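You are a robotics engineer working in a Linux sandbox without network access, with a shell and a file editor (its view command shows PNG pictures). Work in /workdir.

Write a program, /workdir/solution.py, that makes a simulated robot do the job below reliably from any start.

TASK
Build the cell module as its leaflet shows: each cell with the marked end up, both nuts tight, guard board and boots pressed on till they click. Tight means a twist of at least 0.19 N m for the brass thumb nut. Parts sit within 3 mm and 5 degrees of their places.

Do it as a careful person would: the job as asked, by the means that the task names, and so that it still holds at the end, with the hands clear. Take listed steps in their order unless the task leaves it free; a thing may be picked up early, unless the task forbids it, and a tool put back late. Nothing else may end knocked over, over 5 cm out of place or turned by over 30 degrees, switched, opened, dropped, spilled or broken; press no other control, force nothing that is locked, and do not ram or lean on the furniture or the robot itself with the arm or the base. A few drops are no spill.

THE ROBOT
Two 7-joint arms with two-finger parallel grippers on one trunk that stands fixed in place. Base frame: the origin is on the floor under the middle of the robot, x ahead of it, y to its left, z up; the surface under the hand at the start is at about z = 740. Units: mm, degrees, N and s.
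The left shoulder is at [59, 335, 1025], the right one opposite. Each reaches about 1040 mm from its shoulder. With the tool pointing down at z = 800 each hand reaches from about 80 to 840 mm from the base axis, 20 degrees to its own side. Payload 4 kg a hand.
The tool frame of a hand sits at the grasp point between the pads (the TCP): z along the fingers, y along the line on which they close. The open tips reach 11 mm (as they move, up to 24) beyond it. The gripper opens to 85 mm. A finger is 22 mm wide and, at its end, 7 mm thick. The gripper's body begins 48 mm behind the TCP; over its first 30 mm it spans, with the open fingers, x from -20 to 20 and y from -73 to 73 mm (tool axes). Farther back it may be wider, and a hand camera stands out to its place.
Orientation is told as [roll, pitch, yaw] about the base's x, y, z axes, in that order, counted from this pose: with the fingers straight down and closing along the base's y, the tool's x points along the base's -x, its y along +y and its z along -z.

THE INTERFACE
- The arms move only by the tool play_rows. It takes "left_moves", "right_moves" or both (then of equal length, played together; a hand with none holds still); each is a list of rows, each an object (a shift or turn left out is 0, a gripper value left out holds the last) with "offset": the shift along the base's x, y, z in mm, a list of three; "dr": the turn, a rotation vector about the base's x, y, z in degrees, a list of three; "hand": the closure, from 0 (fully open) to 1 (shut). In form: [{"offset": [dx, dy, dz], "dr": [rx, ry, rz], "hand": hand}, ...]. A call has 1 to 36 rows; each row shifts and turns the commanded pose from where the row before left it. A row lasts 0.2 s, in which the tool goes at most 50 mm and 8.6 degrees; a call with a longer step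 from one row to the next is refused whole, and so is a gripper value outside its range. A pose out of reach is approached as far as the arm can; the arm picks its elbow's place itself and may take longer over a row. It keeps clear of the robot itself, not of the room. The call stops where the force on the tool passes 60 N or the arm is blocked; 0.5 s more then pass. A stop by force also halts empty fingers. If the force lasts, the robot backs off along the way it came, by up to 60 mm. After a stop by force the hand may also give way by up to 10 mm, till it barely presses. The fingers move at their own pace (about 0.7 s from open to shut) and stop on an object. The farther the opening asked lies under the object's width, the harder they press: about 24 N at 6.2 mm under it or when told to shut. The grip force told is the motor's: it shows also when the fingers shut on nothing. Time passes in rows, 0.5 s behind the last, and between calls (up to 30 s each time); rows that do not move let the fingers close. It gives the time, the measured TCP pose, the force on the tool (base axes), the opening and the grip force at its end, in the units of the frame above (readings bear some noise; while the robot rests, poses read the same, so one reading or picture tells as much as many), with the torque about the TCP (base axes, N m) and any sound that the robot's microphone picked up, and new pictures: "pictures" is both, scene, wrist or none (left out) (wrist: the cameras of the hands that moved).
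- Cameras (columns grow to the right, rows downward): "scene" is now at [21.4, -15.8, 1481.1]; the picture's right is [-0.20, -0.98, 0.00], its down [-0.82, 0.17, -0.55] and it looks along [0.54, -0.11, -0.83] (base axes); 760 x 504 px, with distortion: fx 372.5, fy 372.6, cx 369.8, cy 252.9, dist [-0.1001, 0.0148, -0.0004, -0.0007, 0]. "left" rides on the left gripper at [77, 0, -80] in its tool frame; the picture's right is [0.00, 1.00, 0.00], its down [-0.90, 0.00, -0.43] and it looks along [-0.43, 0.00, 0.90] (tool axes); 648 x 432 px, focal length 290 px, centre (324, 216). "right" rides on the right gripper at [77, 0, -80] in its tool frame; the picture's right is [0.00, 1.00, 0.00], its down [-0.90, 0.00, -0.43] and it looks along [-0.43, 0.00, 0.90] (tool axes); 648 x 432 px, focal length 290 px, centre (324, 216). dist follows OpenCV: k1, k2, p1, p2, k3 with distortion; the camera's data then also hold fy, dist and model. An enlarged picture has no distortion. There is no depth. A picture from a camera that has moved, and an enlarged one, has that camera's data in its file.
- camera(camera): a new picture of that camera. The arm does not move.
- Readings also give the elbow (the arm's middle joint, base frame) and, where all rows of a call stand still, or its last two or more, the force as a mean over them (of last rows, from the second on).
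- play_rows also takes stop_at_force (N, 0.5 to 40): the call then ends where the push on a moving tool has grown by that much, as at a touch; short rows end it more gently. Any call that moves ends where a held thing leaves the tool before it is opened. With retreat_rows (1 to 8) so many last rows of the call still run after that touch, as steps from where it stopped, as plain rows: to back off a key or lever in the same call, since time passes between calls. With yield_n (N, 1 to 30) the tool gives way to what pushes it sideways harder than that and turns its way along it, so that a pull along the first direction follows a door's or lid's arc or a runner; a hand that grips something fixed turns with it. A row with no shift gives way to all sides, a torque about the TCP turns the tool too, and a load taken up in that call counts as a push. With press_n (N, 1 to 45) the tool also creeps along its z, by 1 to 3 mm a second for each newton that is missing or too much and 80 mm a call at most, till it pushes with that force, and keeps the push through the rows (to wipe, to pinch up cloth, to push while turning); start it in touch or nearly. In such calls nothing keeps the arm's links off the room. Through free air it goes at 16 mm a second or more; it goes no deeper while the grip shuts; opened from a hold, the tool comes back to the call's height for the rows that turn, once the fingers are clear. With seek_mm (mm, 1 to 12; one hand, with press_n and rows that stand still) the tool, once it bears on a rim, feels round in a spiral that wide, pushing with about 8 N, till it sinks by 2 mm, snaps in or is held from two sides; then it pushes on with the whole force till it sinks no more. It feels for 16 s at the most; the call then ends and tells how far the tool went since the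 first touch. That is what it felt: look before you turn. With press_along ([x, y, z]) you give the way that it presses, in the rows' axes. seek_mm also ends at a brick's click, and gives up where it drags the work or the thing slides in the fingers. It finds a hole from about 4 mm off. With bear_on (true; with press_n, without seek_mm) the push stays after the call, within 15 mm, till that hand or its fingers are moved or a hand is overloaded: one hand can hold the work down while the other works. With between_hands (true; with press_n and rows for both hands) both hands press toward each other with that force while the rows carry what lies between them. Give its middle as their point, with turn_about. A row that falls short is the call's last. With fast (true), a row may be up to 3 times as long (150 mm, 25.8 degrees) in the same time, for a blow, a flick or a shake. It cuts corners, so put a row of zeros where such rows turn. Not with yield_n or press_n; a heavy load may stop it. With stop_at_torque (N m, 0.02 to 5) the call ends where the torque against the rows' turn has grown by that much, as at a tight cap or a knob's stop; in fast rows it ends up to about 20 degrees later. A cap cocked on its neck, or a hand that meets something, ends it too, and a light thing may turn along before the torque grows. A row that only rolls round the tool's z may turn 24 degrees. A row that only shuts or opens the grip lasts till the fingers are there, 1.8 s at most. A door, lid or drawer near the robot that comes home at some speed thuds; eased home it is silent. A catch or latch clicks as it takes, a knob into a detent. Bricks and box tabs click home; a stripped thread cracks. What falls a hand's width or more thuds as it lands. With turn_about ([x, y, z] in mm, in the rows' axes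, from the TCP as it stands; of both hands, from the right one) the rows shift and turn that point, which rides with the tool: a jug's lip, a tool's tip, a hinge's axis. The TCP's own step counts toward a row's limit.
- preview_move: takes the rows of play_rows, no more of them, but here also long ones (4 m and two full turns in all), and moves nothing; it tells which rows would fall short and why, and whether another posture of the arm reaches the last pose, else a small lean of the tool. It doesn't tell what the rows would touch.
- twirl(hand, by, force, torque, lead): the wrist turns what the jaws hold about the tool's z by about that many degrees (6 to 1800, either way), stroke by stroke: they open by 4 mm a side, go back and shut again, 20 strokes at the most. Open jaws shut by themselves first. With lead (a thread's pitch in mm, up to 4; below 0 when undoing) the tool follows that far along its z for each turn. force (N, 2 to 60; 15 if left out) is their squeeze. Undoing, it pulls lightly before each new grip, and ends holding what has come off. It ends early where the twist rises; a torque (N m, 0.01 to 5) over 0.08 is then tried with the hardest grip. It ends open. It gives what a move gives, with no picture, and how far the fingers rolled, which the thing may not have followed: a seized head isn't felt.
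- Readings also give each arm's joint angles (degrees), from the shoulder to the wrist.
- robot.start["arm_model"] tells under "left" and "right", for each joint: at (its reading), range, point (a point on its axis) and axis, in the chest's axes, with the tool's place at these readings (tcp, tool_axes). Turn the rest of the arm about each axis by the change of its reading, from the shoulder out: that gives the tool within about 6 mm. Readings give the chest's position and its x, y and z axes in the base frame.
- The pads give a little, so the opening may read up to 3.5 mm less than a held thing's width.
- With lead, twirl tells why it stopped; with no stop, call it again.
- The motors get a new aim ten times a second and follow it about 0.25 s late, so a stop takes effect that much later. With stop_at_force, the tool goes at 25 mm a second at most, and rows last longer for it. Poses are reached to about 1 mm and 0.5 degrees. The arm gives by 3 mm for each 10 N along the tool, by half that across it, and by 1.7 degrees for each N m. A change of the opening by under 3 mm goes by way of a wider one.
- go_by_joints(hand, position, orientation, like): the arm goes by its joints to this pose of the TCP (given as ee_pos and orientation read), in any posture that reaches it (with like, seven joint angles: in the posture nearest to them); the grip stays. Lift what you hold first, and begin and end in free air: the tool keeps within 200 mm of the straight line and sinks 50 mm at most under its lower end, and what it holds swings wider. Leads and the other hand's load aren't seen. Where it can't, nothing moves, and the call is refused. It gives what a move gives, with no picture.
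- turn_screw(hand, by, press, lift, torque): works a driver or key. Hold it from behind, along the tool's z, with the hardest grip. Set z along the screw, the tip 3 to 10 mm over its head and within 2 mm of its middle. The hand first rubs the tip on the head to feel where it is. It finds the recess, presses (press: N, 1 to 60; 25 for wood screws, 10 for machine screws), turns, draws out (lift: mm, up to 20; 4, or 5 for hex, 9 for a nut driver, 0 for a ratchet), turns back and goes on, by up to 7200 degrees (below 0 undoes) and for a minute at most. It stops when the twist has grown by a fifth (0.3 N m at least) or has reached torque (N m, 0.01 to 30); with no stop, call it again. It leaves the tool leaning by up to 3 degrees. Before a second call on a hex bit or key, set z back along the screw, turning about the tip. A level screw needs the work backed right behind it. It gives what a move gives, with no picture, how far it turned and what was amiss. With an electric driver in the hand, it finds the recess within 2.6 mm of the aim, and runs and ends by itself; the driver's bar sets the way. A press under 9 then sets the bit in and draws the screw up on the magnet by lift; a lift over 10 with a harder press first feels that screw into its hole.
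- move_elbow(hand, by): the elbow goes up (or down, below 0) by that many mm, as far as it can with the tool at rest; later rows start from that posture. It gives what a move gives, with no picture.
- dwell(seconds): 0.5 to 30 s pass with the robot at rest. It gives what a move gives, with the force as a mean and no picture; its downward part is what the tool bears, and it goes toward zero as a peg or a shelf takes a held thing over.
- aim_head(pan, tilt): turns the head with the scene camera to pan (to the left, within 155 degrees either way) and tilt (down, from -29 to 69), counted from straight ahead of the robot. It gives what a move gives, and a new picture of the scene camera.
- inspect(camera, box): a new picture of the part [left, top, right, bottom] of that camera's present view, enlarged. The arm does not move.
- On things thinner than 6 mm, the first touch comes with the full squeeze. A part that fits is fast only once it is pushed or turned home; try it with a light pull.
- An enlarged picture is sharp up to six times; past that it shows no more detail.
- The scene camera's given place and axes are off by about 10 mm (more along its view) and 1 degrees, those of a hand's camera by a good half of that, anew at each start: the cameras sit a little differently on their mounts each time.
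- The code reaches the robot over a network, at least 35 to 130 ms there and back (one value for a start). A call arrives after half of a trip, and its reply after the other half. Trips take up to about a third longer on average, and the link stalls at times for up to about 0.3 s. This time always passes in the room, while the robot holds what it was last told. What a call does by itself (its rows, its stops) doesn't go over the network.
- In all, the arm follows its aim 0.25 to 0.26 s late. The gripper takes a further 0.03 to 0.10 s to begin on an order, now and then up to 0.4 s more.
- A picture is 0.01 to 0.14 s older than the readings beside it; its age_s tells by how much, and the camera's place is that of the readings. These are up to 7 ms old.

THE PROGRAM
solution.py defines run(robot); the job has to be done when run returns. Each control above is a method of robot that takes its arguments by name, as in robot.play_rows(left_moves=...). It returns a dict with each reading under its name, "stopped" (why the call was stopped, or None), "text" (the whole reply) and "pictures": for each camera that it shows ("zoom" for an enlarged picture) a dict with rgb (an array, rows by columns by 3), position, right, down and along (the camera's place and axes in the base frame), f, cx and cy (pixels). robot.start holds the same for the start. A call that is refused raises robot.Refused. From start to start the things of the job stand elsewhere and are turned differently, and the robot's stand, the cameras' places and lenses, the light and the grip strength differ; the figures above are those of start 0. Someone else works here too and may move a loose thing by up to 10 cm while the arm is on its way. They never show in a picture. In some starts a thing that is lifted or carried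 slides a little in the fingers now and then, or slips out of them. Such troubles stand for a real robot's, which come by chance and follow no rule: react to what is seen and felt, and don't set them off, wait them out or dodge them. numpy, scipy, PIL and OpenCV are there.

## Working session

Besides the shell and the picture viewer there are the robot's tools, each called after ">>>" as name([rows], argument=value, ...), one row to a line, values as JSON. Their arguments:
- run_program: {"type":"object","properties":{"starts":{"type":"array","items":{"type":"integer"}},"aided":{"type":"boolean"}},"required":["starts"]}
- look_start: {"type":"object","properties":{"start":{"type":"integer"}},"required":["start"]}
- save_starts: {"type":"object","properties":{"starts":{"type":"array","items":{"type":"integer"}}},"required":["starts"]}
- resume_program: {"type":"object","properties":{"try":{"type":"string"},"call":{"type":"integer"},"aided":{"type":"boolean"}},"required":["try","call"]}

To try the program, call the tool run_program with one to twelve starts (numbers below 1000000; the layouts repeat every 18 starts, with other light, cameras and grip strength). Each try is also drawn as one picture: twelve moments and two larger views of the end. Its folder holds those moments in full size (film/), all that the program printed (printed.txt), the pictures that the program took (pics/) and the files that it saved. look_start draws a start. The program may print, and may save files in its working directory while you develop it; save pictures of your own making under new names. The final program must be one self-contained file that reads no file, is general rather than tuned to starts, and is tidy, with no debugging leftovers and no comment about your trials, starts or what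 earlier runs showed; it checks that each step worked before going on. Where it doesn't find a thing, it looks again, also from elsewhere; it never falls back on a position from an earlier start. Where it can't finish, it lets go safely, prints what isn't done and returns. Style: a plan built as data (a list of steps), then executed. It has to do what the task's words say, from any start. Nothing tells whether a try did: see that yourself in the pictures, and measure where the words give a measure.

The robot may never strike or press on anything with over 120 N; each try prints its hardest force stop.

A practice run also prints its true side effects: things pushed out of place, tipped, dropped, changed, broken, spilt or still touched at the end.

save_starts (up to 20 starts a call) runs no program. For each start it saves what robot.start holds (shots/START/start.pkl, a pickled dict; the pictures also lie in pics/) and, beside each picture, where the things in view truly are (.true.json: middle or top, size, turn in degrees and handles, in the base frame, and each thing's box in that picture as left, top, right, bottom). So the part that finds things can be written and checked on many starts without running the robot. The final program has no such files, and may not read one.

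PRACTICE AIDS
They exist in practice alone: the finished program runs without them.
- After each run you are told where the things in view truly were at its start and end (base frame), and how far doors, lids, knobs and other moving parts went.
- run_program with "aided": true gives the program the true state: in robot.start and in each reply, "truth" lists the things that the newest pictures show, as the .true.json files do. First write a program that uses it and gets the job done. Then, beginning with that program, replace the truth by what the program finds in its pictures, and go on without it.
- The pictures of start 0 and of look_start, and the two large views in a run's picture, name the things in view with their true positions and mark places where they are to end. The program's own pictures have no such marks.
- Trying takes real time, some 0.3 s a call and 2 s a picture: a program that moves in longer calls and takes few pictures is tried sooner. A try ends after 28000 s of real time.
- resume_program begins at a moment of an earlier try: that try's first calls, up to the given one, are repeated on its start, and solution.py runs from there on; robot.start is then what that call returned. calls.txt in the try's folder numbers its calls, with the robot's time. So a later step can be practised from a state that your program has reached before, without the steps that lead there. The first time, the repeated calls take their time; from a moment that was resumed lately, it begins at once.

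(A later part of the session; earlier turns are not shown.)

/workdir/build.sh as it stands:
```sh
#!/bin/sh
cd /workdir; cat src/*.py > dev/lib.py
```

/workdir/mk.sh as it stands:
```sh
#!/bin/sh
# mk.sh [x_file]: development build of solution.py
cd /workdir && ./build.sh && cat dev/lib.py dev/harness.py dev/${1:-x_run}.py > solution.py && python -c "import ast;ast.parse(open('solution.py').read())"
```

```bash
cd /workdir; cat src/f_grips.py src/e_bench.py
```

```text
# ---------------------------------------------------------------- grips

Hold = namedtuple('Hold', 'height turn width bites cost', defaults=[0])
ACROSS, ALONG, ENDWISE = 0 * Z, 90 * Z, 90 * X
BOOT_HOLDS = [Hold(10, ACROSS, 18, (5, 2, -1)), Hold(10, ENDWISE, 20, (7, 4), 20)]
HOLDS = {
    'sensor': [Hold(35, ACROSS, 12, (4, 2, 0, -1, -2)), Hold(9, ACROSS, 7, (4, 2, 0), 20), Hold(23, ENDWISE, 46, (4, 2), 20)],
    'cell': [*(Hold(height, ACROSS, 21, (6, 3, 0, -3)) for height in (55, 15)), Hold(35, ENDWISE, 70, (6, 2, -2), 20)],
    'sleeve': [*(Hold(height, ACROSS, 16, (5, 2, 0, -2)) for height in (39, 11)), Hold(25, ENDWISE, 50, (5, 2), 20)],
    'holder': [Hold(6, ACROSS, 72, (4, 2.5)), Hold(20, ALONG, 34, (7, 5, 4, 3), 25), Hold(6, ENDWISE, 12, (-22,), 25)],
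    'plate': [Hold(1, ACROSS, 56, (4, 2.5, 1, -1)), Hold(1, ALONG, 48, (4, 2.5, 1, -1), 3)],
    'cover': [Hold(22, ACROSS, 54, (7, 4)), Hold(31, ALONG, 30, (4, 2.5, 1.5, 0.5), 25), Hold(17.5, ENDWISE, 17, (-15,), 25)],
    'nut': [Hold(9, ACROSS, 25, (6, 3, 0)), Hold(7, ENDWISE, 14, (8, 4), 20)],
    'board': [Hold(14, ACROSS, 30, (3,)), Hold(14, ALONG, 44, (3, 1), 15), Hold(9, ALONG, 56, (5, 2), 30),
              Hold(9, ACROSS, 34, (5, 2), 30)],
    'red boot': BOOT_HOLDS,
    'black boot': BOOT_HOLDS,
}
FIRM_DEPTH, HOVER = 6, 55
EASY, DETOUR, BLIND, HANDOVER = 60, 25, 25, 160
MEETING, STROKE = (540, 0, 1020), 36
ROOMS = ((1, -0.7, 30), (2, 1, 12), (4, 2, 4), (7, 2, 0))
Grip = namedtuple('Grip', 'tool width depth cost')
Move = namedtuple('Move', 'cost arm item grip pick place goal', defaults=[None] * 6)


@lru_cache
def grips(kind):
    """The ways to hold a part, best first: the tool's pose in its frame, leaning about the line on which the fingers close.

    The finger tips are rounded, so a shallow grip must lean and bite with the pads' corners.
    """
    model, found = MODELS[kind], []
    across, back = np.mgrid[-11:11.1:0.5, 0:24:0.5].reshape(2, -1)
    for hold, lean in itertools.product(HOLDS[kind], sorted(range(-180, 180, 6), key=abs)):
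        hand, tip = Solids.union([gripper(hold.width + 2).solids, WRIST.solids]), tip_reach(hold.width)
        pad = np.column_stack([across, np.full_like(back, hold.width / 2 - 0.02), tip - back])
        for rank, bite in enumerate(() if lean and model.round and hold.turn is ENDWISE else hold.bites):
            tool = pose(hold.height * Z, rot(hold.turn) @ rot(lean * Y) @ DOWN) @ pose((bite - tip) * Z)
            depth = np.minimum(11 - np.abs(across), back)[model.solids.distance(apply(tool, pad)) < 0].max(initial=0)
            clear = hand.distance(apply(inverse(tool), np.vstack([model.hull, model.skin]))).min() > 0
            if clear and depth > (1 if 10 < lean % 90 < 80 else 3.9):
                found.append(Grip(tool, hold.width, depth, hold.cost + 3 * rank + 3 * max(FIRM_DEPTH - depth, 0) ** 2))
    return sorted(found, key=cost_of)


def cost_of(option):
    return option.cost


def symmetries(kind):
    """The turns that leave a part as it was."""
    model = MODELS[kind]
    spins = pose(axes=rot(np.arange(0, 360, 10 if model.round else 180)[:, None] * Z))
    return np.vstack([spins, spins @ model.flip]) if kind in EITHER_WAY_UP else spins


def standing(kind, like):
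    """The orientations in which a part can be stood on the table, with the same end up as in a pose."""
    yaws = [] if kind == 'sensor' else level(180 if MODELS[kind].round else 30)
    return [yaw @ rot(180 * X * (like[2, 2] < -0.5)) for yaw in yaws]


def lying(kind):
    return tipped(60, 90 * X) if MODELS[kind].round else []


def way_out(tool):
    """The direction nearest to straight up that runs along the pads."""
    across = tool[:3, 1]
    return unit(Z - across * across[2])


def awkwardness(arm, tools):
    """The cost of tool poses by the arm's posture and the tool's lean; infinite where they cannot be."""
    strain, lean = arm.strain(tools), angle(tools[:, :3, 2], -Z)
    crossing, slant = np.maximum(-arm.side * tools[:, 1, 3], 0), np.abs(tools[:, 2, 1])
    cost = 25 * strain ** 2 + lean / 4 + (crossing / 80) ** 2 + 10 * slant
    return np.where((strain < 1) & (lean < 62) & (slant < 0.65) & (crossing < 280), cost, np.inf)


def tightness(tool, width, play, relief):
    """The cost of the lack of room and of sight for a hand whose fingers open by a play; infinite where it has no room."""
    opened = gripper(width + play)
    points = apply(tool, np.vstack([gripper(width).hull, opened.hull, opened.skin, WRIST.hull, WRIST.skin[::2]]))
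    if abs(tool[2, 1]) > 0.1:
        points = np.vstack([points + way_out(tool) * lift for lift in (0, 20, 45)])
    cost = np.inf
    for margin, headroom, penalty in ROOMS:
        if relief.headroom(points, margin) < headroom:
            break
        cost = penalty
    tip, eye = apply(tool, tip_reach(width) * Z), (tool @ CAMERA_MOUNT)[:3, 3] + HOVER * way_out(tool)
    return cost + BLIND * (relief.headroom(np.linspace(tip, eye, 40)[10:]) < 0)


class Planner:
    """Chooses the part, the arm and the grip, and shuns the tool poses that were tried already."""

    def __init__(self, bench):
        self.bench, self.tried = bench, []

    def best_pose(self, tools, costs, width, play, relief, limit):
        """The least cost among some tool poses if it is under a limit, and which pose has it."""
        for tried in self.tried:
            costs = costs + 30 * (np.abs(tools - tried) < [0.4, 0.4, 0.4, 15]).all(axis=(1, 2))
        best = np.inf, costs.argmin()
        for index in np.argsort(costs):
            if costs[index] >= min(limit, best[0]):
                break
            best = min(best, (costs[index] + tightness(tools[index], width, play, relief), index), key=lambda pair: pair[0])
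        return best

    def direct(self, item, goal, relief, straight=False, arms=None):
        """The easiest way to take an item to a goal in one grip; straight asks for the tool along the item's axis."""
        best, alike = Move(np.inf), symmetries(item.kind)
        for grip, arm in itertools.product(grips(item.kind), arms or self.bench.rig.arms):
            if grip.cost >= best.cost or straight and grip.tool[2, 2] > -0.999:
                continue
            turns, spare = alike @ grip.tool, best.cost - grip.cost
            picks, places = awkwardness(arm, item.pose @ turns), awkwardness(arm, goal @ turns)
            if picks.min() + places.min() >= spare:
                continue
            picking, pick = self.best_pose(item.pose @ turns, picks, grip.width, PICK_PLAY, relief, spare - places.min())
            if picking < spare:
                placing, place = self.best_pose(goal @ turns, places, grip.width, RELEASE_PLAY, relief, spare - picking)
                best = min(best, Move(grip.cost + picking + placing, arm, item, grip, turns[pick], turns[place], goal), key=cost_of)
        return best

    def in_place(self, item, arms, straight=False):
        """The easiest way to grip an item that is to stay where it is."""
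        move = self.direct(item, item.pose, self.bench.relief(item), straight, arms)
        if move.arm is None:
            raise Trouble(f'there is no way to reach the {item.kind}')
        return move._replace(place=move.pick)

    def detours(self, item, relief, orientations, goal, straight):
        """Moves to free places, at the cost of going on from there to the goal or to another free place."""
        for place, drop in itertools.product(self.bench.free_places(item, orientations, relief), (0, 6)):
            move = self.direct(item, shifted(place, drop * Z), relief)
            if move.arm:
                moved = Item(item.kind, place)
                costs = [self.direct(moved, goal, relief, straight).cost]
                if stance_of(place) == 'lying':
                    ends = self.bench.free_places(item, standing(item.kind, goal), relief)
                    costs += [self.direct(moved, end, relief).cost + EASY for end in ends]
                yield move._replace(cost=move.cost + DETOUR + 7 * drop + min(costs), goal=place)

    def meeting(self, giver, item, in_hand, width):
        """The easiest pose in which to offer a held item with its top to the other hand, and how that takes it."""
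        taker, best = next(arm for arm in self.bench.rig.arms if arm is not giver), Move(np.inf)
        offers = pose(MEETING, rot(90 * giver.side * X) @ level(15, 360)) @ pose(-item.model.middle)
        giving, holder = giver.strain(offers @ inverse(in_hand)), gripper(width).solids.moved(inverse(in_hand))
        for grip, turn in itertools.product(grips(item.kind), symmetries(item.kind)):
            tool = turn @ grip.tool
            if tool[2, 2] < -0.999 and grip.cost < best.cost:
                strain = np.maximum(giving, taker.strain(offers @ tool))
                room = holder.distance(apply(line(tool, 40 * Z, 10), gripper(grip.width).hull)).min()
                if strain.min() < 0.8 and room > 1:
                    cost = grip.cost + 25 * strain.min() + 40 / room
                    best = min(best, Move(cost, taker, item, grip, tool, tool, offers[strain.argmin()]), key=cost_of)
        return best

    def handovers(self, item, relief):
        """Ways to pick up an item so that the other hand can take it by its top."""
        for arm in self.bench.rig.arms:
            move = self.direct(item, item.pose, relief, arms=[arm])
            if move.arm:
                onward = self.meeting(arm, item, inverse(move.pick), move.grip.width)
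                yield move._replace(cost=move.cost + HANDOVER + onward.cost, place=move.pick, goal=None)

    def route(self, items, goal, straight):
        """The first move of the easiest way to get one of the items to a goal; one without a goal begins a handover."""
        reliefs = {item: self.bench.relief(item) for item in items}
        moves = [Move(np.inf)] + [self.direct(item, goal, reliefs[item], straight) for item in items]
        if min(map(cost_of, moves)) > EASY:
            for item in items:
                moves += self.detours(item, reliefs[item], standing(item.kind, goal), goal, straight)
        if min(map(cost_of, moves)) > HANDOVER:
            for item in items:
                moves += self.detours(item, reliefs[item], lying(item.kind), goal, straight)
                if item.kind not in IN_TRAY + EITHER_WAY_UP and item.pose[2, 2] < 0.7:
                    moves += self.handovers(item, reliefs[item])
        return min(moves, key=cost_of)

    def resting_place(self, arm):
        """Where the held part is easiest to set down; by preference where it came from."""
        item, relief, alike = arm.load, self.bench.relief(arm.load), symmetries(arm.load.kind)
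        places = [arm.origin, *self.bench.free_places(item, standing(item.kind, arm.origin) + lying(item.kind), relief)]
        places = (np.array(places)[:, None] @ alike).reshape(-1, 4, 4)
        tools = arm.holding_at(places)
        costs = awkwardness(arm, tools) + EASY * (np.arange(len(places)) >= len(alike))
        index = self.best_pose(shifted(tools, 3 * Z), costs, arm.width, RELEASE_PLAY, relief, np.inf)[1]
        self.tried.append(tools[index])
        return places[index]

    def drag(self, item):
        """How to draw an item with a finger tip to where it has more room: the arm, its tool's pose and the stroke."""
        others, relief = solids_of(self.bench.things, item), self.bench.relief(item)
        skin, strokes = apply(item.pose, item.model.skin), STROKE * ring(1, 0.5)
        crowding = sum(np.clip(relief.under(skin + part * strokes[:, None], margin) - skin[:, 2].min(), 0, 25).mean(axis=1)
                       for part, margin in ((0.2, 1), (0.5, 4), (1, 15)))
        tops = skin[(item.model.normals @ item.pose[2, :3] > 0.6) & ~item.solids.hides(skin, 5000 * Z + item.centre)]
        tops = np.random.default_rng(len(self.tried)).permutation(tops)[:16]
        axes = np.array([tilt @ DOWN @ yaw for tilt in (np.eye(3), *rot(25 * ring(1, 1))) for yaw in level(30, 360)])
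        tools = (pose(tops[:, None] + 3 * Z, axes) @ pose(-tip_reach(0) * Z)).reshape(-1, 4, 4)
        aside = np.repeat(length((tops - item.centre)[:, :2]), len(axes))
        for stroke in strokes[np.argsort(crowding + 8 * unit(strokes) @ item.pose[:3, 2])][:6]:
            swept = Relief(Solids.union(others.moved(pose(-part * stroke)) for part in (0, 0.3, 0.6, 1)))
            found = {arm: self.best_pose(tools, awkwardness(arm, tools) + aside, 0, 0, swept, 120) for arm in self.bench.rig.arms}
            arm = min(found, key=found.get)
            if found[arm][0] < np.inf:
                self.tried.append(tools[found[arm][1]])
                return arm, self.tried[-1], stroke
        raise Trouble(f'there is no way to reach the {item.kind}')



# ---------------------------------------------------------------- the bench

SURVEY = [(30, 170, -50, 25), (70, 60, 0, 25), (-230, 140, 20, 20), (-150, 30, 110, 25),
          (-180, 210, 200, 25), (80, 170, 160, 8), (40, 220, 80, 30)]
SCENE_TILES = [(x, y, x + 205, y + 136) for x in (175, 360) for y in (135, 255)]
SEARCH = [(x, y, 0) for y in (0, 260, -260) for x in (-300, -80, 140)] + [(-300, 500, 0), (-300, -500, 0), (0, 450, 0)]
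SPARE = np.mgrid[-330:-50:20, -340:341:20, 0:1].reshape(3, -1).T
LANDMARKS = ('mat', 'base', 'cover', 'holder', 'cell', 'plate', 'nut')
LEDGES = (3, 14, 25, 36, 60, 85, 102)
TALLEST_LOOSE = TABLE + 78


class Bench:
    """What is known to be on the table, and how the arms get about over it."""

    def __init__(self, rig):
        self.rig, self.middle = rig, None
        self.things, self.module, self.module_lost = [], [], False

    @property
    def base(self):
        return self.module[0]

    @property
    def up(self):
        return self.base.pose[:3, 2]

    @property
    def complete(self):
        return not self.module_lost and not any(map(self.missing, KIT))

    def loose(self, *kinds):
        return [thing for thing in self.things if thing.kind in kinds and thing not in self.module]

    def strays(self, kind):
        """Loose parts that lie on the module."""
        plate, back = self.base.model.solids.halves[0], inverse(self.base.pose)
        return [item for item in self.loose(kind) if (np.abs(apply(back, item.centre)) < plate)[:2].all()]

    def missing(self, kind):
        return KIT[kind].count - sum(thing.kind == kind for thing in self.things)

    def build_in(self, item, seat):
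        item.pose = self.base.pose @ seat
        self.module.append(item)

    def relief(self, but=None):
        return Relief(solids_of(self.things, but))

    def free_places(self, item, orientations, relief):
        """For each orientation, the handiest pose in which a part would rest on level ground with room all round."""
        handy = np.array([470, np.clip(item.centre[1], -220, 220), TABLE])
        spots = self.middle + SPARE
        spots = spots[np.argsort(length(spots - handy) + 3 * relief.under(spots, 70))]
        for axes in orientations:
            places = pose(spots, axes) @ pose(-item.model.middle)
            points = apply(places, item.model.hull)
            floors = relief.under(points).min(axis=1)
            for index in np.flatnonzero(relief.under(points, 20).max(axis=1) < np.minimum(floors + 1.5, TABLE + 9))[:1]:
                yield shifted(places[index], (floors[index] - points[index, :, 2].min()) * Z)

    def travel(self, arm, goal, opening=None):
        """Takes an arm up, over everything and down to a pose, with the other arm out of the way."""
        for other in self.rig.arms:
            if other is not arm and goal is not arm.rest and not other.load and gap(other.pose, other.rest)[0] > 30:
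                self.travel(other, other.rest)
        if arm.is_wound_up:
            arm.unwind()
        course = self.overhead(arm, goal)
        if arm.strain(course).max() > 1.5:
            halfway = pose((arm.pose + goal)[:3, 3] / 2, DOWN)
            arm.follow(self.overhead(arm, halfway @ pose(axes=rot(arm.posture(halfway)[2] * Z))))
            course = self.overhead(arm, goal)
        arm.follow(course, opening)
        if gap(arm.pose, goal)[0] > 4:
            arm.move(goal, 30)

    def overhead(self, arm, goal):
        """The tool's poses straight up and then over everything to above a goal."""
        course = arm.course(goal)
        points = apply(course, arm.outline)
        lack = np.maximum(self.relief(arm.load).under(points, 30), TALLEST_LOOSE) + 12 - points[..., 2]
        course[:, 2, 3] = np.maximum(course[:, 2, 3], (course[:, 2, 3] + lack.max(axis=1)).max())
        course = arm.within_reach(course)
        return np.vstack([line(arm.pose, (course[0] - arm.pose)[:3, 3], 35), course])

    def park(self):
        for arm in self.rig.arms:
            if gap(arm.pose, arm.rest)[0] > 30:
                self.travel(arm, arm.rest)

    def tour(self, arm, sights, distance):
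        """Views of targets, each from about the wanted heading and slant."""
        views, relief = [], self.relief()
        for target, heading, slant in sights:
            tools = arm.viewpoints(target, heading * arm.side, slant, distance)[:200]
            points = apply(tools, np.vstack([gripper(85).hull[::4], WRIST.hull]))
            clear = (points[..., 2] > np.maximum(relief.under(points, 15), TALLEST_LOOSE) + 12).all(axis=1)
            for tool in tools[clear][:1]:
                self.travel(arm, tool, 85)
                views.append(arm.view())
        return views

    def spot_mat(self):
        """Roughly where the kit's mat lies."""
        for pan in (0, 25, -25):
            views = self.rig.overview(pan, 52, [(130, 90, 630, 422)])
            balance_colours(views)
            finder = Finder(views, 620 * X, np.array([400, 700]))
            blue = cv2.morphologyEx(finder.layer(2)[MODELS['mat'].key], cv2.MORPH_CLOSE, np.ones((3, 3)))
            for outline in cv2.findContours(blue, cv2.RETR_EXTERNAL, cv2.CHAIN_APPROX_SIMPLE)[0]:
                middle, sides, _ = cv2.minAreaRect(np.float32(outline * finder.GRID + finder.corner))
                if np.abs(sorted(sides) / MODELS['mat'].solids.halves[0, :2] - 2).max() < 0.4:
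                    return np.append(middle, TABLE)
        raise Trouble('the kit is not in sight')

    def survey(self):
        """A finder for the whole work place, with pictures from the head and from both hands."""
        self.park()
        sight = self.middle - 70 * X - self.rig.head
        views = self.rig.overview(np.degrees(np.arctan2(sight[1], sight[0])), 90 - angle(sight, -Z), SCENE_TILES)
        for arm in self.rig.arms:
            views += self.tour(arm, [(self.middle + (x, y * arm.side, 15), heading, slant) for x, y, heading, slant in SURVEY], 350)
        return Finder(views, self.middle - 35 * X, np.array([355, 420]))

    def first_survey(self):
        """Calibrates the cameras and finds everything."""
        self.park()
        self.middle, self.things = self.spot_mat(), []
        finder, landmarks = self.survey(), []
        views = list(finder.views)
        balance_colours(views)
        calibrate_mounts(views, self.middle)
        for kind in LANDMARKS:
            landmarks += finder.find(kind, KIT[kind].count, landmarks, ['upright'])
        for _ in range(2):
            refine([[item] for item in landmarks], views, landmarks, cameras=self.rig.cameras)
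        finder.layers.clear()
        self.take_stock(finder)
        if self.module:
            for arm in self.rig.arms[::-1]:
                views += self.tour(arm, [(self.base.pose[:3, 3] + 20 * Z, heading, 35) for heading in (0, -90, 180, 90)], 240)
            for _ in range(2):
                refine([self.module] + [[item] for item in self.loose(*HOLDS)], views, self.things, cameras=self.rig.cameras)
        for item in self.loose(*HOLDS):
            if item in self.things and item.model.round and stance_of(item.pose) != 'upright':
                self.look_round(item.centre, item)
        self.review()
        if not self.module:
            raise Trouble('the base is not in sight')

    def take_stock(self, finder, suspect=None, **options):
        """Refits what the finder's views show, forgets what is no longer there and finds what is missing."""
        views, trusted = finder.views, without(self.things, suspect)
        if self.module and finder.shows(self.base):
            self.fit_module(views, WIDE, LOOSE)
        for item in self.loose(*HOLDS):
            if item is suspect or finder.shows(item) and is_missed(item, views, self.things):
                refine([[item]], views, self.things, FAR)
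                if not is_there(item, views, self.things):
                    self.things.remove(item)
        if self.module_lost:
            for base in finder.find('base', 1, self.loose(*MODELS), doubt=0.7):
                for item in self.module[::-1]:
                    item.pose = base.pose @ inverse(self.base.pose) @ item.pose
                self.fit_module(views, FAR, LOOSE)
        for kind in filter(self.missing, KIT):
            found = finder.find(kind, self.missing(kind), self.things, **options)
            if found and kind == 'mat':
                flat = pose((*found[0].pose[:2, 3], TABLE), swing(found[0].pose[:3, 2], Z) @ found[0].pose[:3, :3])
                found += [Item(name, flat @ place) for name, place in SURROUNDINGS.items()]
                refine([[item] for item in found[1:]], views, found, WIDE, SLIDING)
            self.things += found
        for item in self.loose(*STUBBY):
            if item not in trusted:
                finder.reconsider(item, self.things)
        self.module = self.module or self.loose('base')

    def fit_module(self, views, reaches, slack, *added):
        """Refits the module with what is being added to it, and notes whether its edges are where they should be."""
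        refine([[*self.module, *added]], views, self.things, reaches, slack)
        edges, _, samples = np.array([agreement(item, views, self.things) for item in self.module]).T
        self.module_lost = edges @ samples < 0.28 * samples.sum() - 20

    def track_module(self, arm, *added):
        """Refits the module to a picture from a hand that is over it, and returns the views."""
        views = [arm.view(self.base)]
        self.fit_module(views, NEAR, SLIDING, *added)
        if self.module_lost:
            raise Trouble('the module is no longer where it was')
        return views

    def look_round(self, place, suspect=None):
        """Takes stock of a place from close by, on the table and on what stands there."""
        target, views = np.append(place[:2], TABLE + 25), []
        for arm in self.rig.arms:
            if arm.side * target[1] > -120:
                views += self.tour(arm, [(target, heading, 30) for heading in (0, -72, -144, 144, 72)], 300)
        self.take_stock(Finder(views, target, 160), suspect, heights=LEDGES, doubt=0.25)

    def review(self, suspect=None):
        """Looks at a doubtful part, farther and farther round for as long as something is missing, and at each find."""
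        places = [thing.centre for thing in (suspect, *self.module[:1]) if thing] + [None, *(self.middle + SEARCH)]
        while places and (suspect or not self.complete):
            place, known = places.pop(0), list(self.things)
            if place is None:
                self.take_stock(self.survey())
            else:
                self.look_round(place, suspect)
            suspect = None
            for item in self.loose(*HOLDS):
                if item not in known and item in self.things and (place is None or length((item.centre - place)[:2]) > 90):
                    self.look_round(item.centre, item)
```

```bash
cd /workdir; ./mk.sh; cat dev/harness.py | head -120; cat lg; cat sm; cat runs/035_start124/printed.txt; tail -5 runs/035_start98/calls.txt
```

```text
# ======== development harness ========
import pickle, sys, os, time, traceback, glob
np.set_printoptions(suppress=True, precision=2, linewidth=220)
LOG = dict(n=0, pic=0, t0=time.time(), out=None, B=None)
def log(*a):
    import re; print(re.sub(r'(?<=\S) +', ' ', ' '.join(map(str, a))).replace('[ ', '[').replace(' ]', ']').replace("'", ''), file=LOG['out'], flush=True)
def yawtilt(p): return np.array([*np.degrees(np.arcsin(p[:2, 2].clip(-1, 1))), np.degrees(np.arctan2(p[1, 0], p[0, 0]))])
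def draw(view, items, others=None, gamma=.75):
    im = (255 * (view.rgb[:, :, ::-1] / 255.) ** gamma).astype(np.uint8).copy()
    for it in items:
        l, f = it.model.outline(apply(inverse(it.pose), view.eye)); P = apply(it.pose, l)[f]
        P = P[~Solids.union([it.solids, view.blockers, solids_of(others or [], it)]).hides(P + unit(view.eye - P) * np.minimum(it.model.limbs[f], 3)[:, None], view.eye)]
        for u in view.project(P)[0]:
            if abs(u).max() < 5000: cv2.circle(im, (int(u[0] * 16), int(u[1] * 16)), 14, (255, 0, 255), -1, cv2.LINE_AA, 4)
    return im
_call = Rig.call
def call(self, control, **kw):
    LOG['n'] += 1
    r = _call(self, control, **kw)
    if control == 'twirl': log('   TEXT', ' | '.join(l for l in r['text'].split('\n') if not re.match('left|right|chest|head|time', l) or 'torque' in l)[:400])
    for t in (r.get('truth') or []) * (control == 'inspect'):
        if 'nut' in t['name'] and t['centre'][2] > 830: log('   TRUENUT', {k: v for k, v in t.items() if k not in ('box', 'size', 'name')})
    if control in ('play_rows', 'twirl', 'dwell', 'go_by_joints', 'move_elbow'):
        h = kw.get('hand') or ('left' if 'left_moves' in kw else 'right'); a = self.arms[h == 'right']
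        rows = kw.get(h + '_moves', []); B = LOG['B']; rel = ''
        if B and B.bench.module and a.load:
            p = inverse(B.bench.base.pose) @ a.pose @ a.in_hand; rel = f"L{p[:3, 3].round(1)}{yawtilt(p).round(1)}"
        snd = {k: v for k, v in r.items() if k not in KNOWN and not k.startswith(('left', 'right', 'stopped'))}
        log(f"  #{LOG['n']} t{r['time']:.0f} {h[0]} {control if not rows else len(rows)}", np.sum([x['offset'] for x in rows], 0).round(1) if rows else '', {k: v for k, v in kw.items() if 'moves' not in k and k not in ('hand', 'press_along')} or '',
            'F', np.round(r.get(h + '_mean force', a.read('ft_force')), 1), f"w{a.opening:.1f}", rel, a.read('joint angles').round(0) if len(rows) > 9 or control == 'go_by_joints' else '', ('STOP ' + str(r['stopped'])[:110]) if r['stopped'] else '', snd or '')
    return r
_play = Arm.play
def play(self, poses, opening=None, **options):
    r = _play(self, poses, opening, **options)
    if not options and gap(self.pose, poses[-1])[0] > 15: log('SHORT', self.pose[:3, 3], poses[-1][:3, 3], np.array(self.posture(poses[0])), np.array(self.posture(poses[-1])), [l for l in r['text'].split('\n') if 'reach' in l])
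    return r
Arm.play = play
KNOWN = {'time', 'stopped', 'text', 'pictures', 'truth', 'chest position', 'chest axes', 'head pan, tilt'}
Rig.call = call
_refine = refine
def refine(groups, views, things, *a, **k):
    caller = sys._getframe(1).f_code.co_name
    before = [g[0].pose for g in groups]
    _refine(groups, views, things, *a, **k)
    if caller != 'settle' and len(groups) == 1 and views:
        it = groups[0][0]; LOG['pic'] += 1
        d = it.pose[:3, :3] @ before[0][:3, :3].T
        log(f"  fit{LOG['pic']} {caller} {it.kind} at {it.centre.round(1)} moved {it.centre - apply(before[0], it.model.middle)} {rotvec(d)} agree {np.array(agreement(it, views, things))}")
        cv2.imwrite(f"fit{LOG['pic']:03d}.jpg", draw(views[0], groups[0], things), [1, 85])
        if os.path.exists('/workdir/dev/KEEP') and len(views) == 1:
            pickle.dump(dict(views=[dict(rgb=v.rgb, given=v.frame, f=v.f, centre=v.centre, balance=v.camera.balance, blockers=(v.blockers.frames, v.blockers.halves, v.blockers.rounds)) for v in views],
                         things=[(t.kind, t.pose) for t in things], group=[things.index(t) for t in groups[0] if t in things], before=before[0]), open(f"fit{LOG['pic']:03d}.pkl", 'wb'))
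def save_state(B, index):
    b = B.bench
    pickle.dump(dict(index=index, things=[(t.kind, t.pose) for t in b.things], module=[b.things.index(t) for t in b.module], middle=b.middle, model=B.rig.readings['arm_model'],
                     cams=[(c.correction, c.balance) for c in B.rig.cameras], n=LOG['n'], time=B.rig.readings['time'], at=[a.pose for a in B.rig.arms]), open(f'state{index:02d}.pkl', 'wb'))
    log(f"STATE {index} call {LOG['n']} real {time.time() - LOG['t0']:.0f}s cpu {time.process_time():.0f}s")
def dump_views(views):
    return [dict(rgb=v.rgb, given=v.frame, f=v.f, centre=v.centre, balance=v.camera.balance, blockers=(v.blockers.frames, v.blockers.halves, v.blockers.rounds)) for v in views]
_print = print
def print(*a, **k):
    if k or 'Stopped' in a[0] or 'built' in a[0]: _print(*[x if k else x[:90] for x in a], **k)
    if not k: log('PRINT', *a)
    if not k and 'rng' in LOG and re.search('in sight|no way', a[0]) and 'Stopped' not in a[0]:
        if a[0] in LOG['said'] or 'in sight' in a[0]: raise GiveUp(a[0])
        LOG['said'].append(a[0])
_take_stock = Bench.take_stock
def take_stock(self, finder, suspect=None, **k):
    before = list(self.things)
    pickle.dump(dict(views=dump_views(finder.views), things=[(t.kind, t.pose) for t in before], group=[before.index(t) for t in self.module], before=dict(corner=finder.corner, size=finder.size, suspect=before.index(suspect) if suspect in before else None, options=k)), open(f"stock{LOG['n']:04d}.pkl", 'wb'))
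    _take_stock(self, finder, suspect, **k)
    f = lambda ts: [f'{t.kind}{t.centre.round(0)}{angle(t.pose[:3, 2], Z):.0f}' for t in ts]
    log('STOCK', LOG['n'], len(finder.views), 'gone', f(t for t in before if t not in self.things), 'new', f(t for t in self.things if t not in before) if before else '', 'missing', list(filter(self.missing, KIT)), 'LOST' * int(self.module_lost))
Bench.take_stock = take_stock
_fit_module = Bench.fit_module
def fit_module(self, views, *a):
    _fit_module(self, views, *a)
    e, _, n = np.array([agreement(item, views, self.things) for item in self.module]).T
    log(f'  module edges {e @ n / max(n.sum(), 1):.2f} of {n.sum():.0f}')
Bench.fit_module = fit_module
_grip = Builder.grip
def grip(self, m):
    t = m.item.pose @ m.pick; g = t if m.goal is None else m.goal @ m.place
    log(f"MOVE {m.item.kind}{m.item.centre.round(0)}{angle(m.item.pose[:3, 2], Z):.0f} {m.cost:.0f}{m.arm.name[0]} w{m.grip.width} d{m.grip.depth} {angle(t[:3,2],-Z):.0f}/{angle(g[:3,2],-Z):.0f} to {'HAND' if m.goal is None else m.goal[:3, 3].round(0)}")
    _grip(self, m)
Builder.grip = grip
_carry_out = Builder.carry_out
def carry_out(self, step):
    index = [s is step for s in PLAN].index(True); LOG['step'] = index
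    if not self.bench.module: self.bench.first_survey()
    if index < len(self.bench.module) - 1: return
    if index > LOG.get('last', 99): raise Trouble('enough')
    save_state(self, index); log('STEP', index, step.name)
    LOG['said'] = []
    try: _carry_out(self, step)
    except (Trouble, GiveUp) as t:
        if 'rng' not in LOG: raise Trouble(t)
        log('PRINT FAILED', step.name, t); _print('FAILED', step.name); self.clear_hands(); b = self.bench
        V = b.tour(self.rig.arms[int(b.base.centre[1] < 0)], [(b.base.pose[:3, 3] + 60 * X, 0, 10)], 480)
        for v in V: cv2.imwrite(f'failed{index}.jpg', v.rgb[:, :, ::-1])
        for t in self.rig.readings.get('truth') or []:
            if step.kind in t['name']: log('TRUE', t['name'], t['centre'], t['tilt'])
        if b.strays(step.kind) or step.kind in ('holder', 'cover'): raise Trouble('failed')
        KIT[step.kind] = KIT[step.kind]._replace(count=KIT[step.kind].count - b.missing(step.kind))
class GiveUp(Exception): pass
Builder.carry_out = carry_out
_init = Builder.__init__
def init(self, robot):
    LOG['B'] = self; LOG['resume'] = None
    if robot.start['time'] >= 1:
        here = np.array([robot.start['left_ee_pos'], robot.start['right_ee_pos']])
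        S = [(pickle.load(open(f, 'rb')), f) for f in glob.glob('/workdir/runs/*/state*.pkl')]
        s, f = min(S, key=lambda sf: np.abs(np.array(sf[0]['at'])[:, :3, 3] - here).sum() + abs(sf[0]['time'] - robot.start['time']))
        log('resumed from', f, s['time'], robot.start['time']); robot.start.setdefault('arm_model', s['model']); LOG['resume'] = s
    _init(self, robot)
Builder.__init__ = init
_first_survey = Bench.first_survey
def first_survey(b):
    s = LOG['resume']
#!/bin/sh
# lg run from [to]: log of steps
sed -n "/^STEP $2 /,/^STATE ${3:-99} /p" /workdir/runs/$1/out.txt | cut -c1-${W:-200} | grep -v '^  File\|^    \|^Traceback\|^left\|^chest\|^head\|^right_\(el\|jo\)'
#!/bin/sh
# sm run: summary of each try
for d in /workdir/runs/$1*; do echo "== ${d##*/}"; awk '/^STEP/{s=$2} /^(PRINT|CRASH|END|FINAL)/||(/^STOCK/&&!/new missing \[\]/)||/heard: [^s]/{print s": "$0}' $d/out.txt | cut -c1-${W:-190} | head -${N:-14}; done
temperature sensor: the sensor could not be gripped where it lay
temperature sensor: the sensor could not be gripped where it lay
temperature sensor: the sensor could not be gripped where it lay
temperature sensor: the sensor could not be gripped where it lay
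temperature sensor: the sensor could not be gripped where it lay
temperature sensor: the sensor could not be gripped where it lay
temperature sensor: the sensor could not be gripped where it lay
The module is built.
53 150.6 s inspect
54 155.9 s play_rows
55 156.0 s inspect
56 159.5 s play_rows
57 159.5 s inspect
```

>>> run_program(starts=[98,124,96,97,101], aided=true)

```text
start 98: the program ran to its end; ended at 1475 s after 602 calls; force stops 0; side effects: none; picture: runs/036_start98/film.png
truly, at the start (base frame, mm): module base middle [472.0, -75.0, 798.0], turned 1.0 degrees; temperature sensor middle [491.0, 50.0, 763.0], turned 147.0 degrees; teal cell middle [446.0, 193.0, 775.0], turned 72.0 degrees; teal cell middle [690.0, 156.0, 781.0], turned 86.0 degrees; teal cell middle [560.0, 200.0, 781.0], turned -176.0 degrees; teal cell middle [719.0, 255.0, 781.0], turned -129.0 degrees; teal cell middle [616.0, 153.0, 781.0], turned -135.0 degrees; teal cell middle [666.0, 255.0, 781.0], turned -35.0 degrees; teal cell middle [613.0, 255.0, 781.0], turned 12.0 degrees; teal cell middle [719.0, 200.0, 781.0], turned 59.0 degrees; spacer sleeve middle [836.0, -126.0, 771.0], turned 96.0 degrees; spacer sleeve middle [668.0, -265.0, 771.0], turned 120.0 degrees; upper cell holder middle [787.0, 65.0, 760.0], turned -90.0 degrees; copper bus plate middle [685.0, 100.0, 757.0], turned -90.0 degrees; copper bus plate middle [685.0, 15.0, 757.0], turned -90.0 degrees; clamp cover middle [787.0, -150.0, 764.0], turned -90.0 degrees
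truly, at the end (base frame, mm): module base middle [472.0, -75.0, 798.0], turned 1.0 degrees; temperature sensor middle [473.0, -75.0, 778.0], turned 162.0 degrees; teal cell middle [486.0, -54.0, 791.0], turned 113.0 degrees; teal cell middle [431.0, -97.0, 789.0], turned -145.0 degrees; teal cell middle [459.0, -96.0, 790.0], turned -78.0 degrees; teal cell middle [515.0, -95.0, 791.0], turned -129.0 degrees; teal cell middle [430.0, -54.0, 789.0], turned 5.0 degrees; teal cell middle [487.0, -96.0, 791.0], turned -32.0 degrees; teal cell middle [458.0, -54.0, 790.0], turned 60.0 degrees; teal cell middle [514.0, -53.0, 791.0], turned 45.0 degrees; spacer sleeve middle [545.0, -74.0, 782.0], turned -142.0 degrees; spacer sleeve middle [401.0, -76.0, 778.0], turned 166.0 degrees; upper cell holder middle [471.0, -75.0, 820.0], turned -179.0 degrees; copper bus plate middle [443.0, -76.0, 825.0], turned 1.0 degrees; copper bus plate middle [499.0, -75.0, 827.0], turned 1.0 degrees; clamp cover middle [471.0, -75.0, 835.0], turned 1.0 degrees
The module is built.

start 124: the program ran to its end; ended at 1477 s after 589 calls; force stops 0; side effects: none; picture: runs/036_start124/film.png
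truly, at the start (base frame, mm): module base middle [447.0, 0.0, 799.0], turned -36.0 degrees; temperature sensor middle [786.0, -130.0, 769.0], turned -73.0 degrees; teal cell middle [313.0, 140.0, 775.0], turned -143.0 degrees; teal cell middle [616.0, 150.0, 781.0], turned 137.0 degrees; teal cell middle [510.0, 150.0, 781.0], turned -176.0 degrees; teal cell middle [669.0, 205.0, 781.0], turned -129.0 degrees; teal cell middle [563.0, 150.0, 781.0], turned -82.0 degrees; teal cell middle [616.0, 205.0, 781.0], turned -35.0 degrees; teal cell middle [563.0, 205.0, 781.0], turned 12.0 degrees; teal cell middle [669.0, 150.0, 781.0], turned 59.0 degrees; spacer sleeve middle [730.0, -315.0, 771.0], turned 44.0 degrees; spacer sleeve middle [637.0, -343.0, 765.0], turned 3.0 degrees; upper cell holder middle [737.0, 15.0, 760.0], turned -90.0 degrees; copper bus plate middle [635.0, 50.0, 757.0], turned -90.0 degrees; copper bus plate middle [635.0, -35.0, 757.0], turned -90.0 degrees; clamp cover middle [737.0, -200.0, 764.0], turned -90.0 degrees
truly, at the end (base frame, mm): module base middle [447.0, 1.0, 799.0], turned -36.0 degrees; teal cell middle [470.0, 9.0, 792.0], turned 157.0 degrees; teal cell middle [401.0, 8.0, 789.0], turned 123.0 degrees; teal cell middle [468.0, -41.0, 792.0], turned 95.0 degrees; teal cell middle [493.0, -7.0, 792.0], turned -160.0 degrees; teal cell middle [425.0, 42.0, 790.0], turned -40.0 degrees; teal cell middle [446.0, -25.0, 791.0], turned -33.0 degrees; teal cell middle [423.0, -8.0, 790.0], turned 47.0 degrees; teal cell middle [448.0, 26.0, 791.0], turned 64.0 degrees; spacer sleeve middle [389.0, 43.0, 779.0], turned -104.0 degrees; spacer sleeve middle [505.0, -42.0, 783.0], turned -109.0 degrees; upper cell holder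 middle [446.0, 0.0, 820.0], turned 144.0 degrees; copper bus plate middle [469.0, -16.0, 828.0], turned -36.0 degrees; copper bus plate middle [423.0, 17.0, 826.0], turned 144.0 degrees; clamp cover middle [446.0, 1.0, 835.0], turned -36.0 degrees; brass thumb nut middle [387.0, 43.0, 849.0], turned 75.0 degrees
The module is built.

start 96: the program ran to its end; ended at 1440 s after 559 calls; force stops 0; side effects: none; picture: runs/036_start96/film.png
truly, at the start (base frame, mm): module base middle [508.0, -58.0, 801.0], turned 76.0 degrees; temperature sensor middle [834.0, 201.0, 763.0], turned -95.0 degrees; teal cell middle [384.0, 97.0, 775.0], turned -73.0 degrees; teal cell middle [616.0, 100.0, 781.0], turned 137.0 degrees; teal cell middle [510.0, 100.0, 781.0], turned -176.0 degrees; teal cell middle [669.0, 155.0, 781.0], turned -129.0 degrees; teal cell middle [563.0, 100.0, 781.0], turned -82.0 degrees; teal cell middle [616.0, 155.0, 781.0], turned -35.0 degrees; teal cell middle [563.0, 155.0, 781.0], turned 12.0 degrees; teal cell middle [669.0, 100.0, 781.0], turned 59.0 degrees; spacer sleeve middle [625.0, -391.0, 765.0], turned 32.0 degrees; spacer sleeve middle [423.0, -256.0, 765.0], turned -1.0 degrees; upper cell holder middle [737.0, -35.0, 760.0], turned -90.0 degrees; copper bus plate middle [635.0, 0.0, 757.0], turned -90.0 degrees; copper bus plate middle [635.0, -85.0, 757.0], turned -90.0 degrees; clamp cover middle [739.0, -235.0, 764.0], turned 76.0 degrees
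truly, at the end (base frame, mm): module base middle [508.0, -58.0, 801.0], turned 76.0 degrees; temperature sensor middle [509.0, -58.0, 781.0], turned 170.0 degrees; teal cell middle [519.0, -104.0, 793.0], turned -64.0 degrees; teal cell middle [478.0, -94.0, 793.0], turned 164.0 degrees; teal cell middle [485.0, -66.0, 793.0], turned -3.0 degrees; teal cell middle [539.0, -22.0, 793.0], turned -70.0 degrees; teal cell middle [491.0, -40.0, 793.0], turned -18.0 degrees; teal cell middle [532.0, -50.0, 793.0], turned -1.0 degrees; teal cell middle [525.0, -77.0, 793.0], turned 128.0 degrees; teal cell middle [498.0, -12.0, 793.0], turned -42.0 degrees; spacer sleeve middle [491.0, -128.0, 783.0], turned -174.0 degrees; spacer sleeve middle [525.0, 12.0, 783.0], turned 52.0 degrees; upper cell holder middle [508.0, -58.0, 822.0], turned 76.0 degrees; copper bus plate middle [515.0, -30.0, 829.0], turned 77.0 degrees; copper bus plate middle [503.0, -85.0, 829.0], turned 76.0 degrees; clamp cover middle [509.0, -58.0, 837.0], turned 76.0 degrees
The module is built.

start 97: the program ran to its end; ended at 1340 s after 519 calls; force stops 0; side effects: none; picture: runs/036_start97/film.png
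truly, at the start (base frame, mm): module base middle [438.0, -6.0, 798.0], turned 105.0 degrees; temperature sensor middle [567.0, -81.0, 769.0], turned -3.0 degrees; teal cell middle [441.0, 194.0, 775.0], turned -31.0 degrees; teal cell middle [616.0, 150.0, 781.0], turned 137.0 degrees; teal cell middle [510.0, 150.0, 781.0], turned -176.0 degrees; teal cell middle [669.0, 205.0, 781.0], turned -129.0 degrees; teal cell middle [569.0, 31.0, 781.0], turned -158.0 degrees; teal cell middle [616.0, 205.0, 781.0], turned -35.0 degrees; teal cell middle [563.0, 205.0, 781.0], turned 12.0 degrees; teal cell middle [669.0, 150.0, 781.0], turned 59.0 degrees; spacer sleeve middle [712.0, -320.0, 771.0], turned 164.0 degrees; spacer sleeve middle [675.0, -217.0, 771.0], turned 147.0 degrees; upper cell holder middle [737.0, 15.0, 760.0], turned -90.0 degrees; copper bus plate middle [635.0, 50.0, 757.0], turned -90.0 degrees; copper bus plate middle [635.0, -35.0, 757.0], turned -90.0 degrees; clamp cover middle [472.0, -252.0, 761.0], turned 18.0 degrees
truly, at the end (base frame, mm): module base middle [437.0, -5.0, 798.0], turned 105.0 degrees; temperature sensor middle [438.0, -6.0, 778.0], turned 33.0 degrees; teal cell middle [413.0, 3.0, 789.0], turned -41.0 degrees; teal cell middle [428.0, -52.0, 790.0], turned 177.0 degrees; teal cell middle [421.0, -24.0, 790.0], turned 55.0 degrees; teal cell middle [406.0, 30.0, 789.0], turned 44.0 degrees; teal cell middle [468.0, -40.0, 792.0], turned -116.0 degrees; teal cell middle [454.0, 14.0, 791.0], turned 9.0 degrees; teal cell middle [461.0, -13.0, 791.0], turned -33.0 degrees; teal cell middle [447.0, 41.0, 791.0], turned -7.0 degrees; spacer sleeve middle [419.0, 64.0, 779.0], turned -123.0 degrees; spacer sleeve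 middle [456.0, -75.0, 781.0], turned -168.0 degrees; upper cell holder middle [436.0, -5.0, 820.0], turned 105.0 degrees; copper bus plate middle [428.0, 21.0, 826.0], turned -75.0 degrees; copper bus plate middle [443.0, -32.0, 827.0], turned 105.0 degrees; clamp cover middle [436.0, -5.0, 835.0], turned -75.0 degrees
The module is built.

start 101: the program ran to its end; ended at 1508 s after 622 calls; force stops 0; side effects: none; picture: runs/036_start101/film.png
truly, at the start (base frame, mm): module base middle [575.0, 10.0, 801.0], turned -90.0 degrees; temperature sensor middle [568.0, 258.0, 760.0], turned 96.0 degrees; teal cell middle [390.0, 140.0, 775.0], turned 23.0 degrees; teal cell middle [666.0, 200.0, 781.0], turned 137.0 degrees; teal cell middle [560.0, 200.0, 781.0], turned -176.0 degrees; teal cell middle [719.0, 255.0, 781.0], turned -129.0 degrees; teal cell middle [604.0, 160.0, 781.0], turned -11.0 degrees; teal cell middle [666.0, 255.0, 781.0], turned -35.0 degrees; teal cell middle [613.0, 255.0, 781.0], turned 12.0 degrees; teal cell middle [719.0, 200.0, 781.0], turned 59.0 degrees; spacer sleeve middle [749.0, -56.0, 771.0], turned -15.0 degrees; spacer sleeve middle [473.0, -50.0, 747.0], turned 100.0 degrees; upper cell holder middle [787.0, 65.0, 760.0], turned -90.0 degrees; copper bus plate middle [685.0, 100.0, 757.0], turned -90.0 degrees; copper bus plate middle [685.0, 15.0, 757.0], turned -90.0 degrees; clamp cover middle [806.0, -210.0, 764.0], turned -80.0 degrees
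truly, at the end (base frame, mm): module base middle [575.0, 10.0, 801.0], turned -90.0 degrees; temperature sensor middle [575.0, 11.0, 781.0], turned 79.0 degrees; teal cell middle [596.0, -4.0, 793.0], turned 54.0 degrees; teal cell middle [555.0, -4.0, 793.0], turned -154.0 degrees; teal cell middle [596.0, 24.0, 793.0], turned 129.0 degrees; teal cell middle [597.0, -32.0, 793.0], turned 140.0 degrees; teal cell middle [554.0, 52.0, 793.0], turned 96.0 degrees; teal cell middle [596.0, 52.0, 793.0], turned -50.0 degrees; teal cell middle [555.0, 24.0, 793.0], turned -31.0 degrees; teal cell middle [555.0, -32.0, 793.0], turned -49.0 degrees; spacer sleeve middle [575.0, 82.0, 783.0], turned -72.0 degrees; spacer sleeve middle [576.0, -62.0, 783.0], turned -107.0 degrees; upper cell holder middle [575.0, 10.0, 822.0], turned 90.0 degrees; copper bus plate middle [575.0, 37.0, 829.0], turned -90.0 degrees; copper bus plate middle [576.0, -18.0, 829.0], turned -90.0 degrees; clamp cover middle [576.0, 10.0, 837.0], turned -90.0 degrees
The module is built.
```

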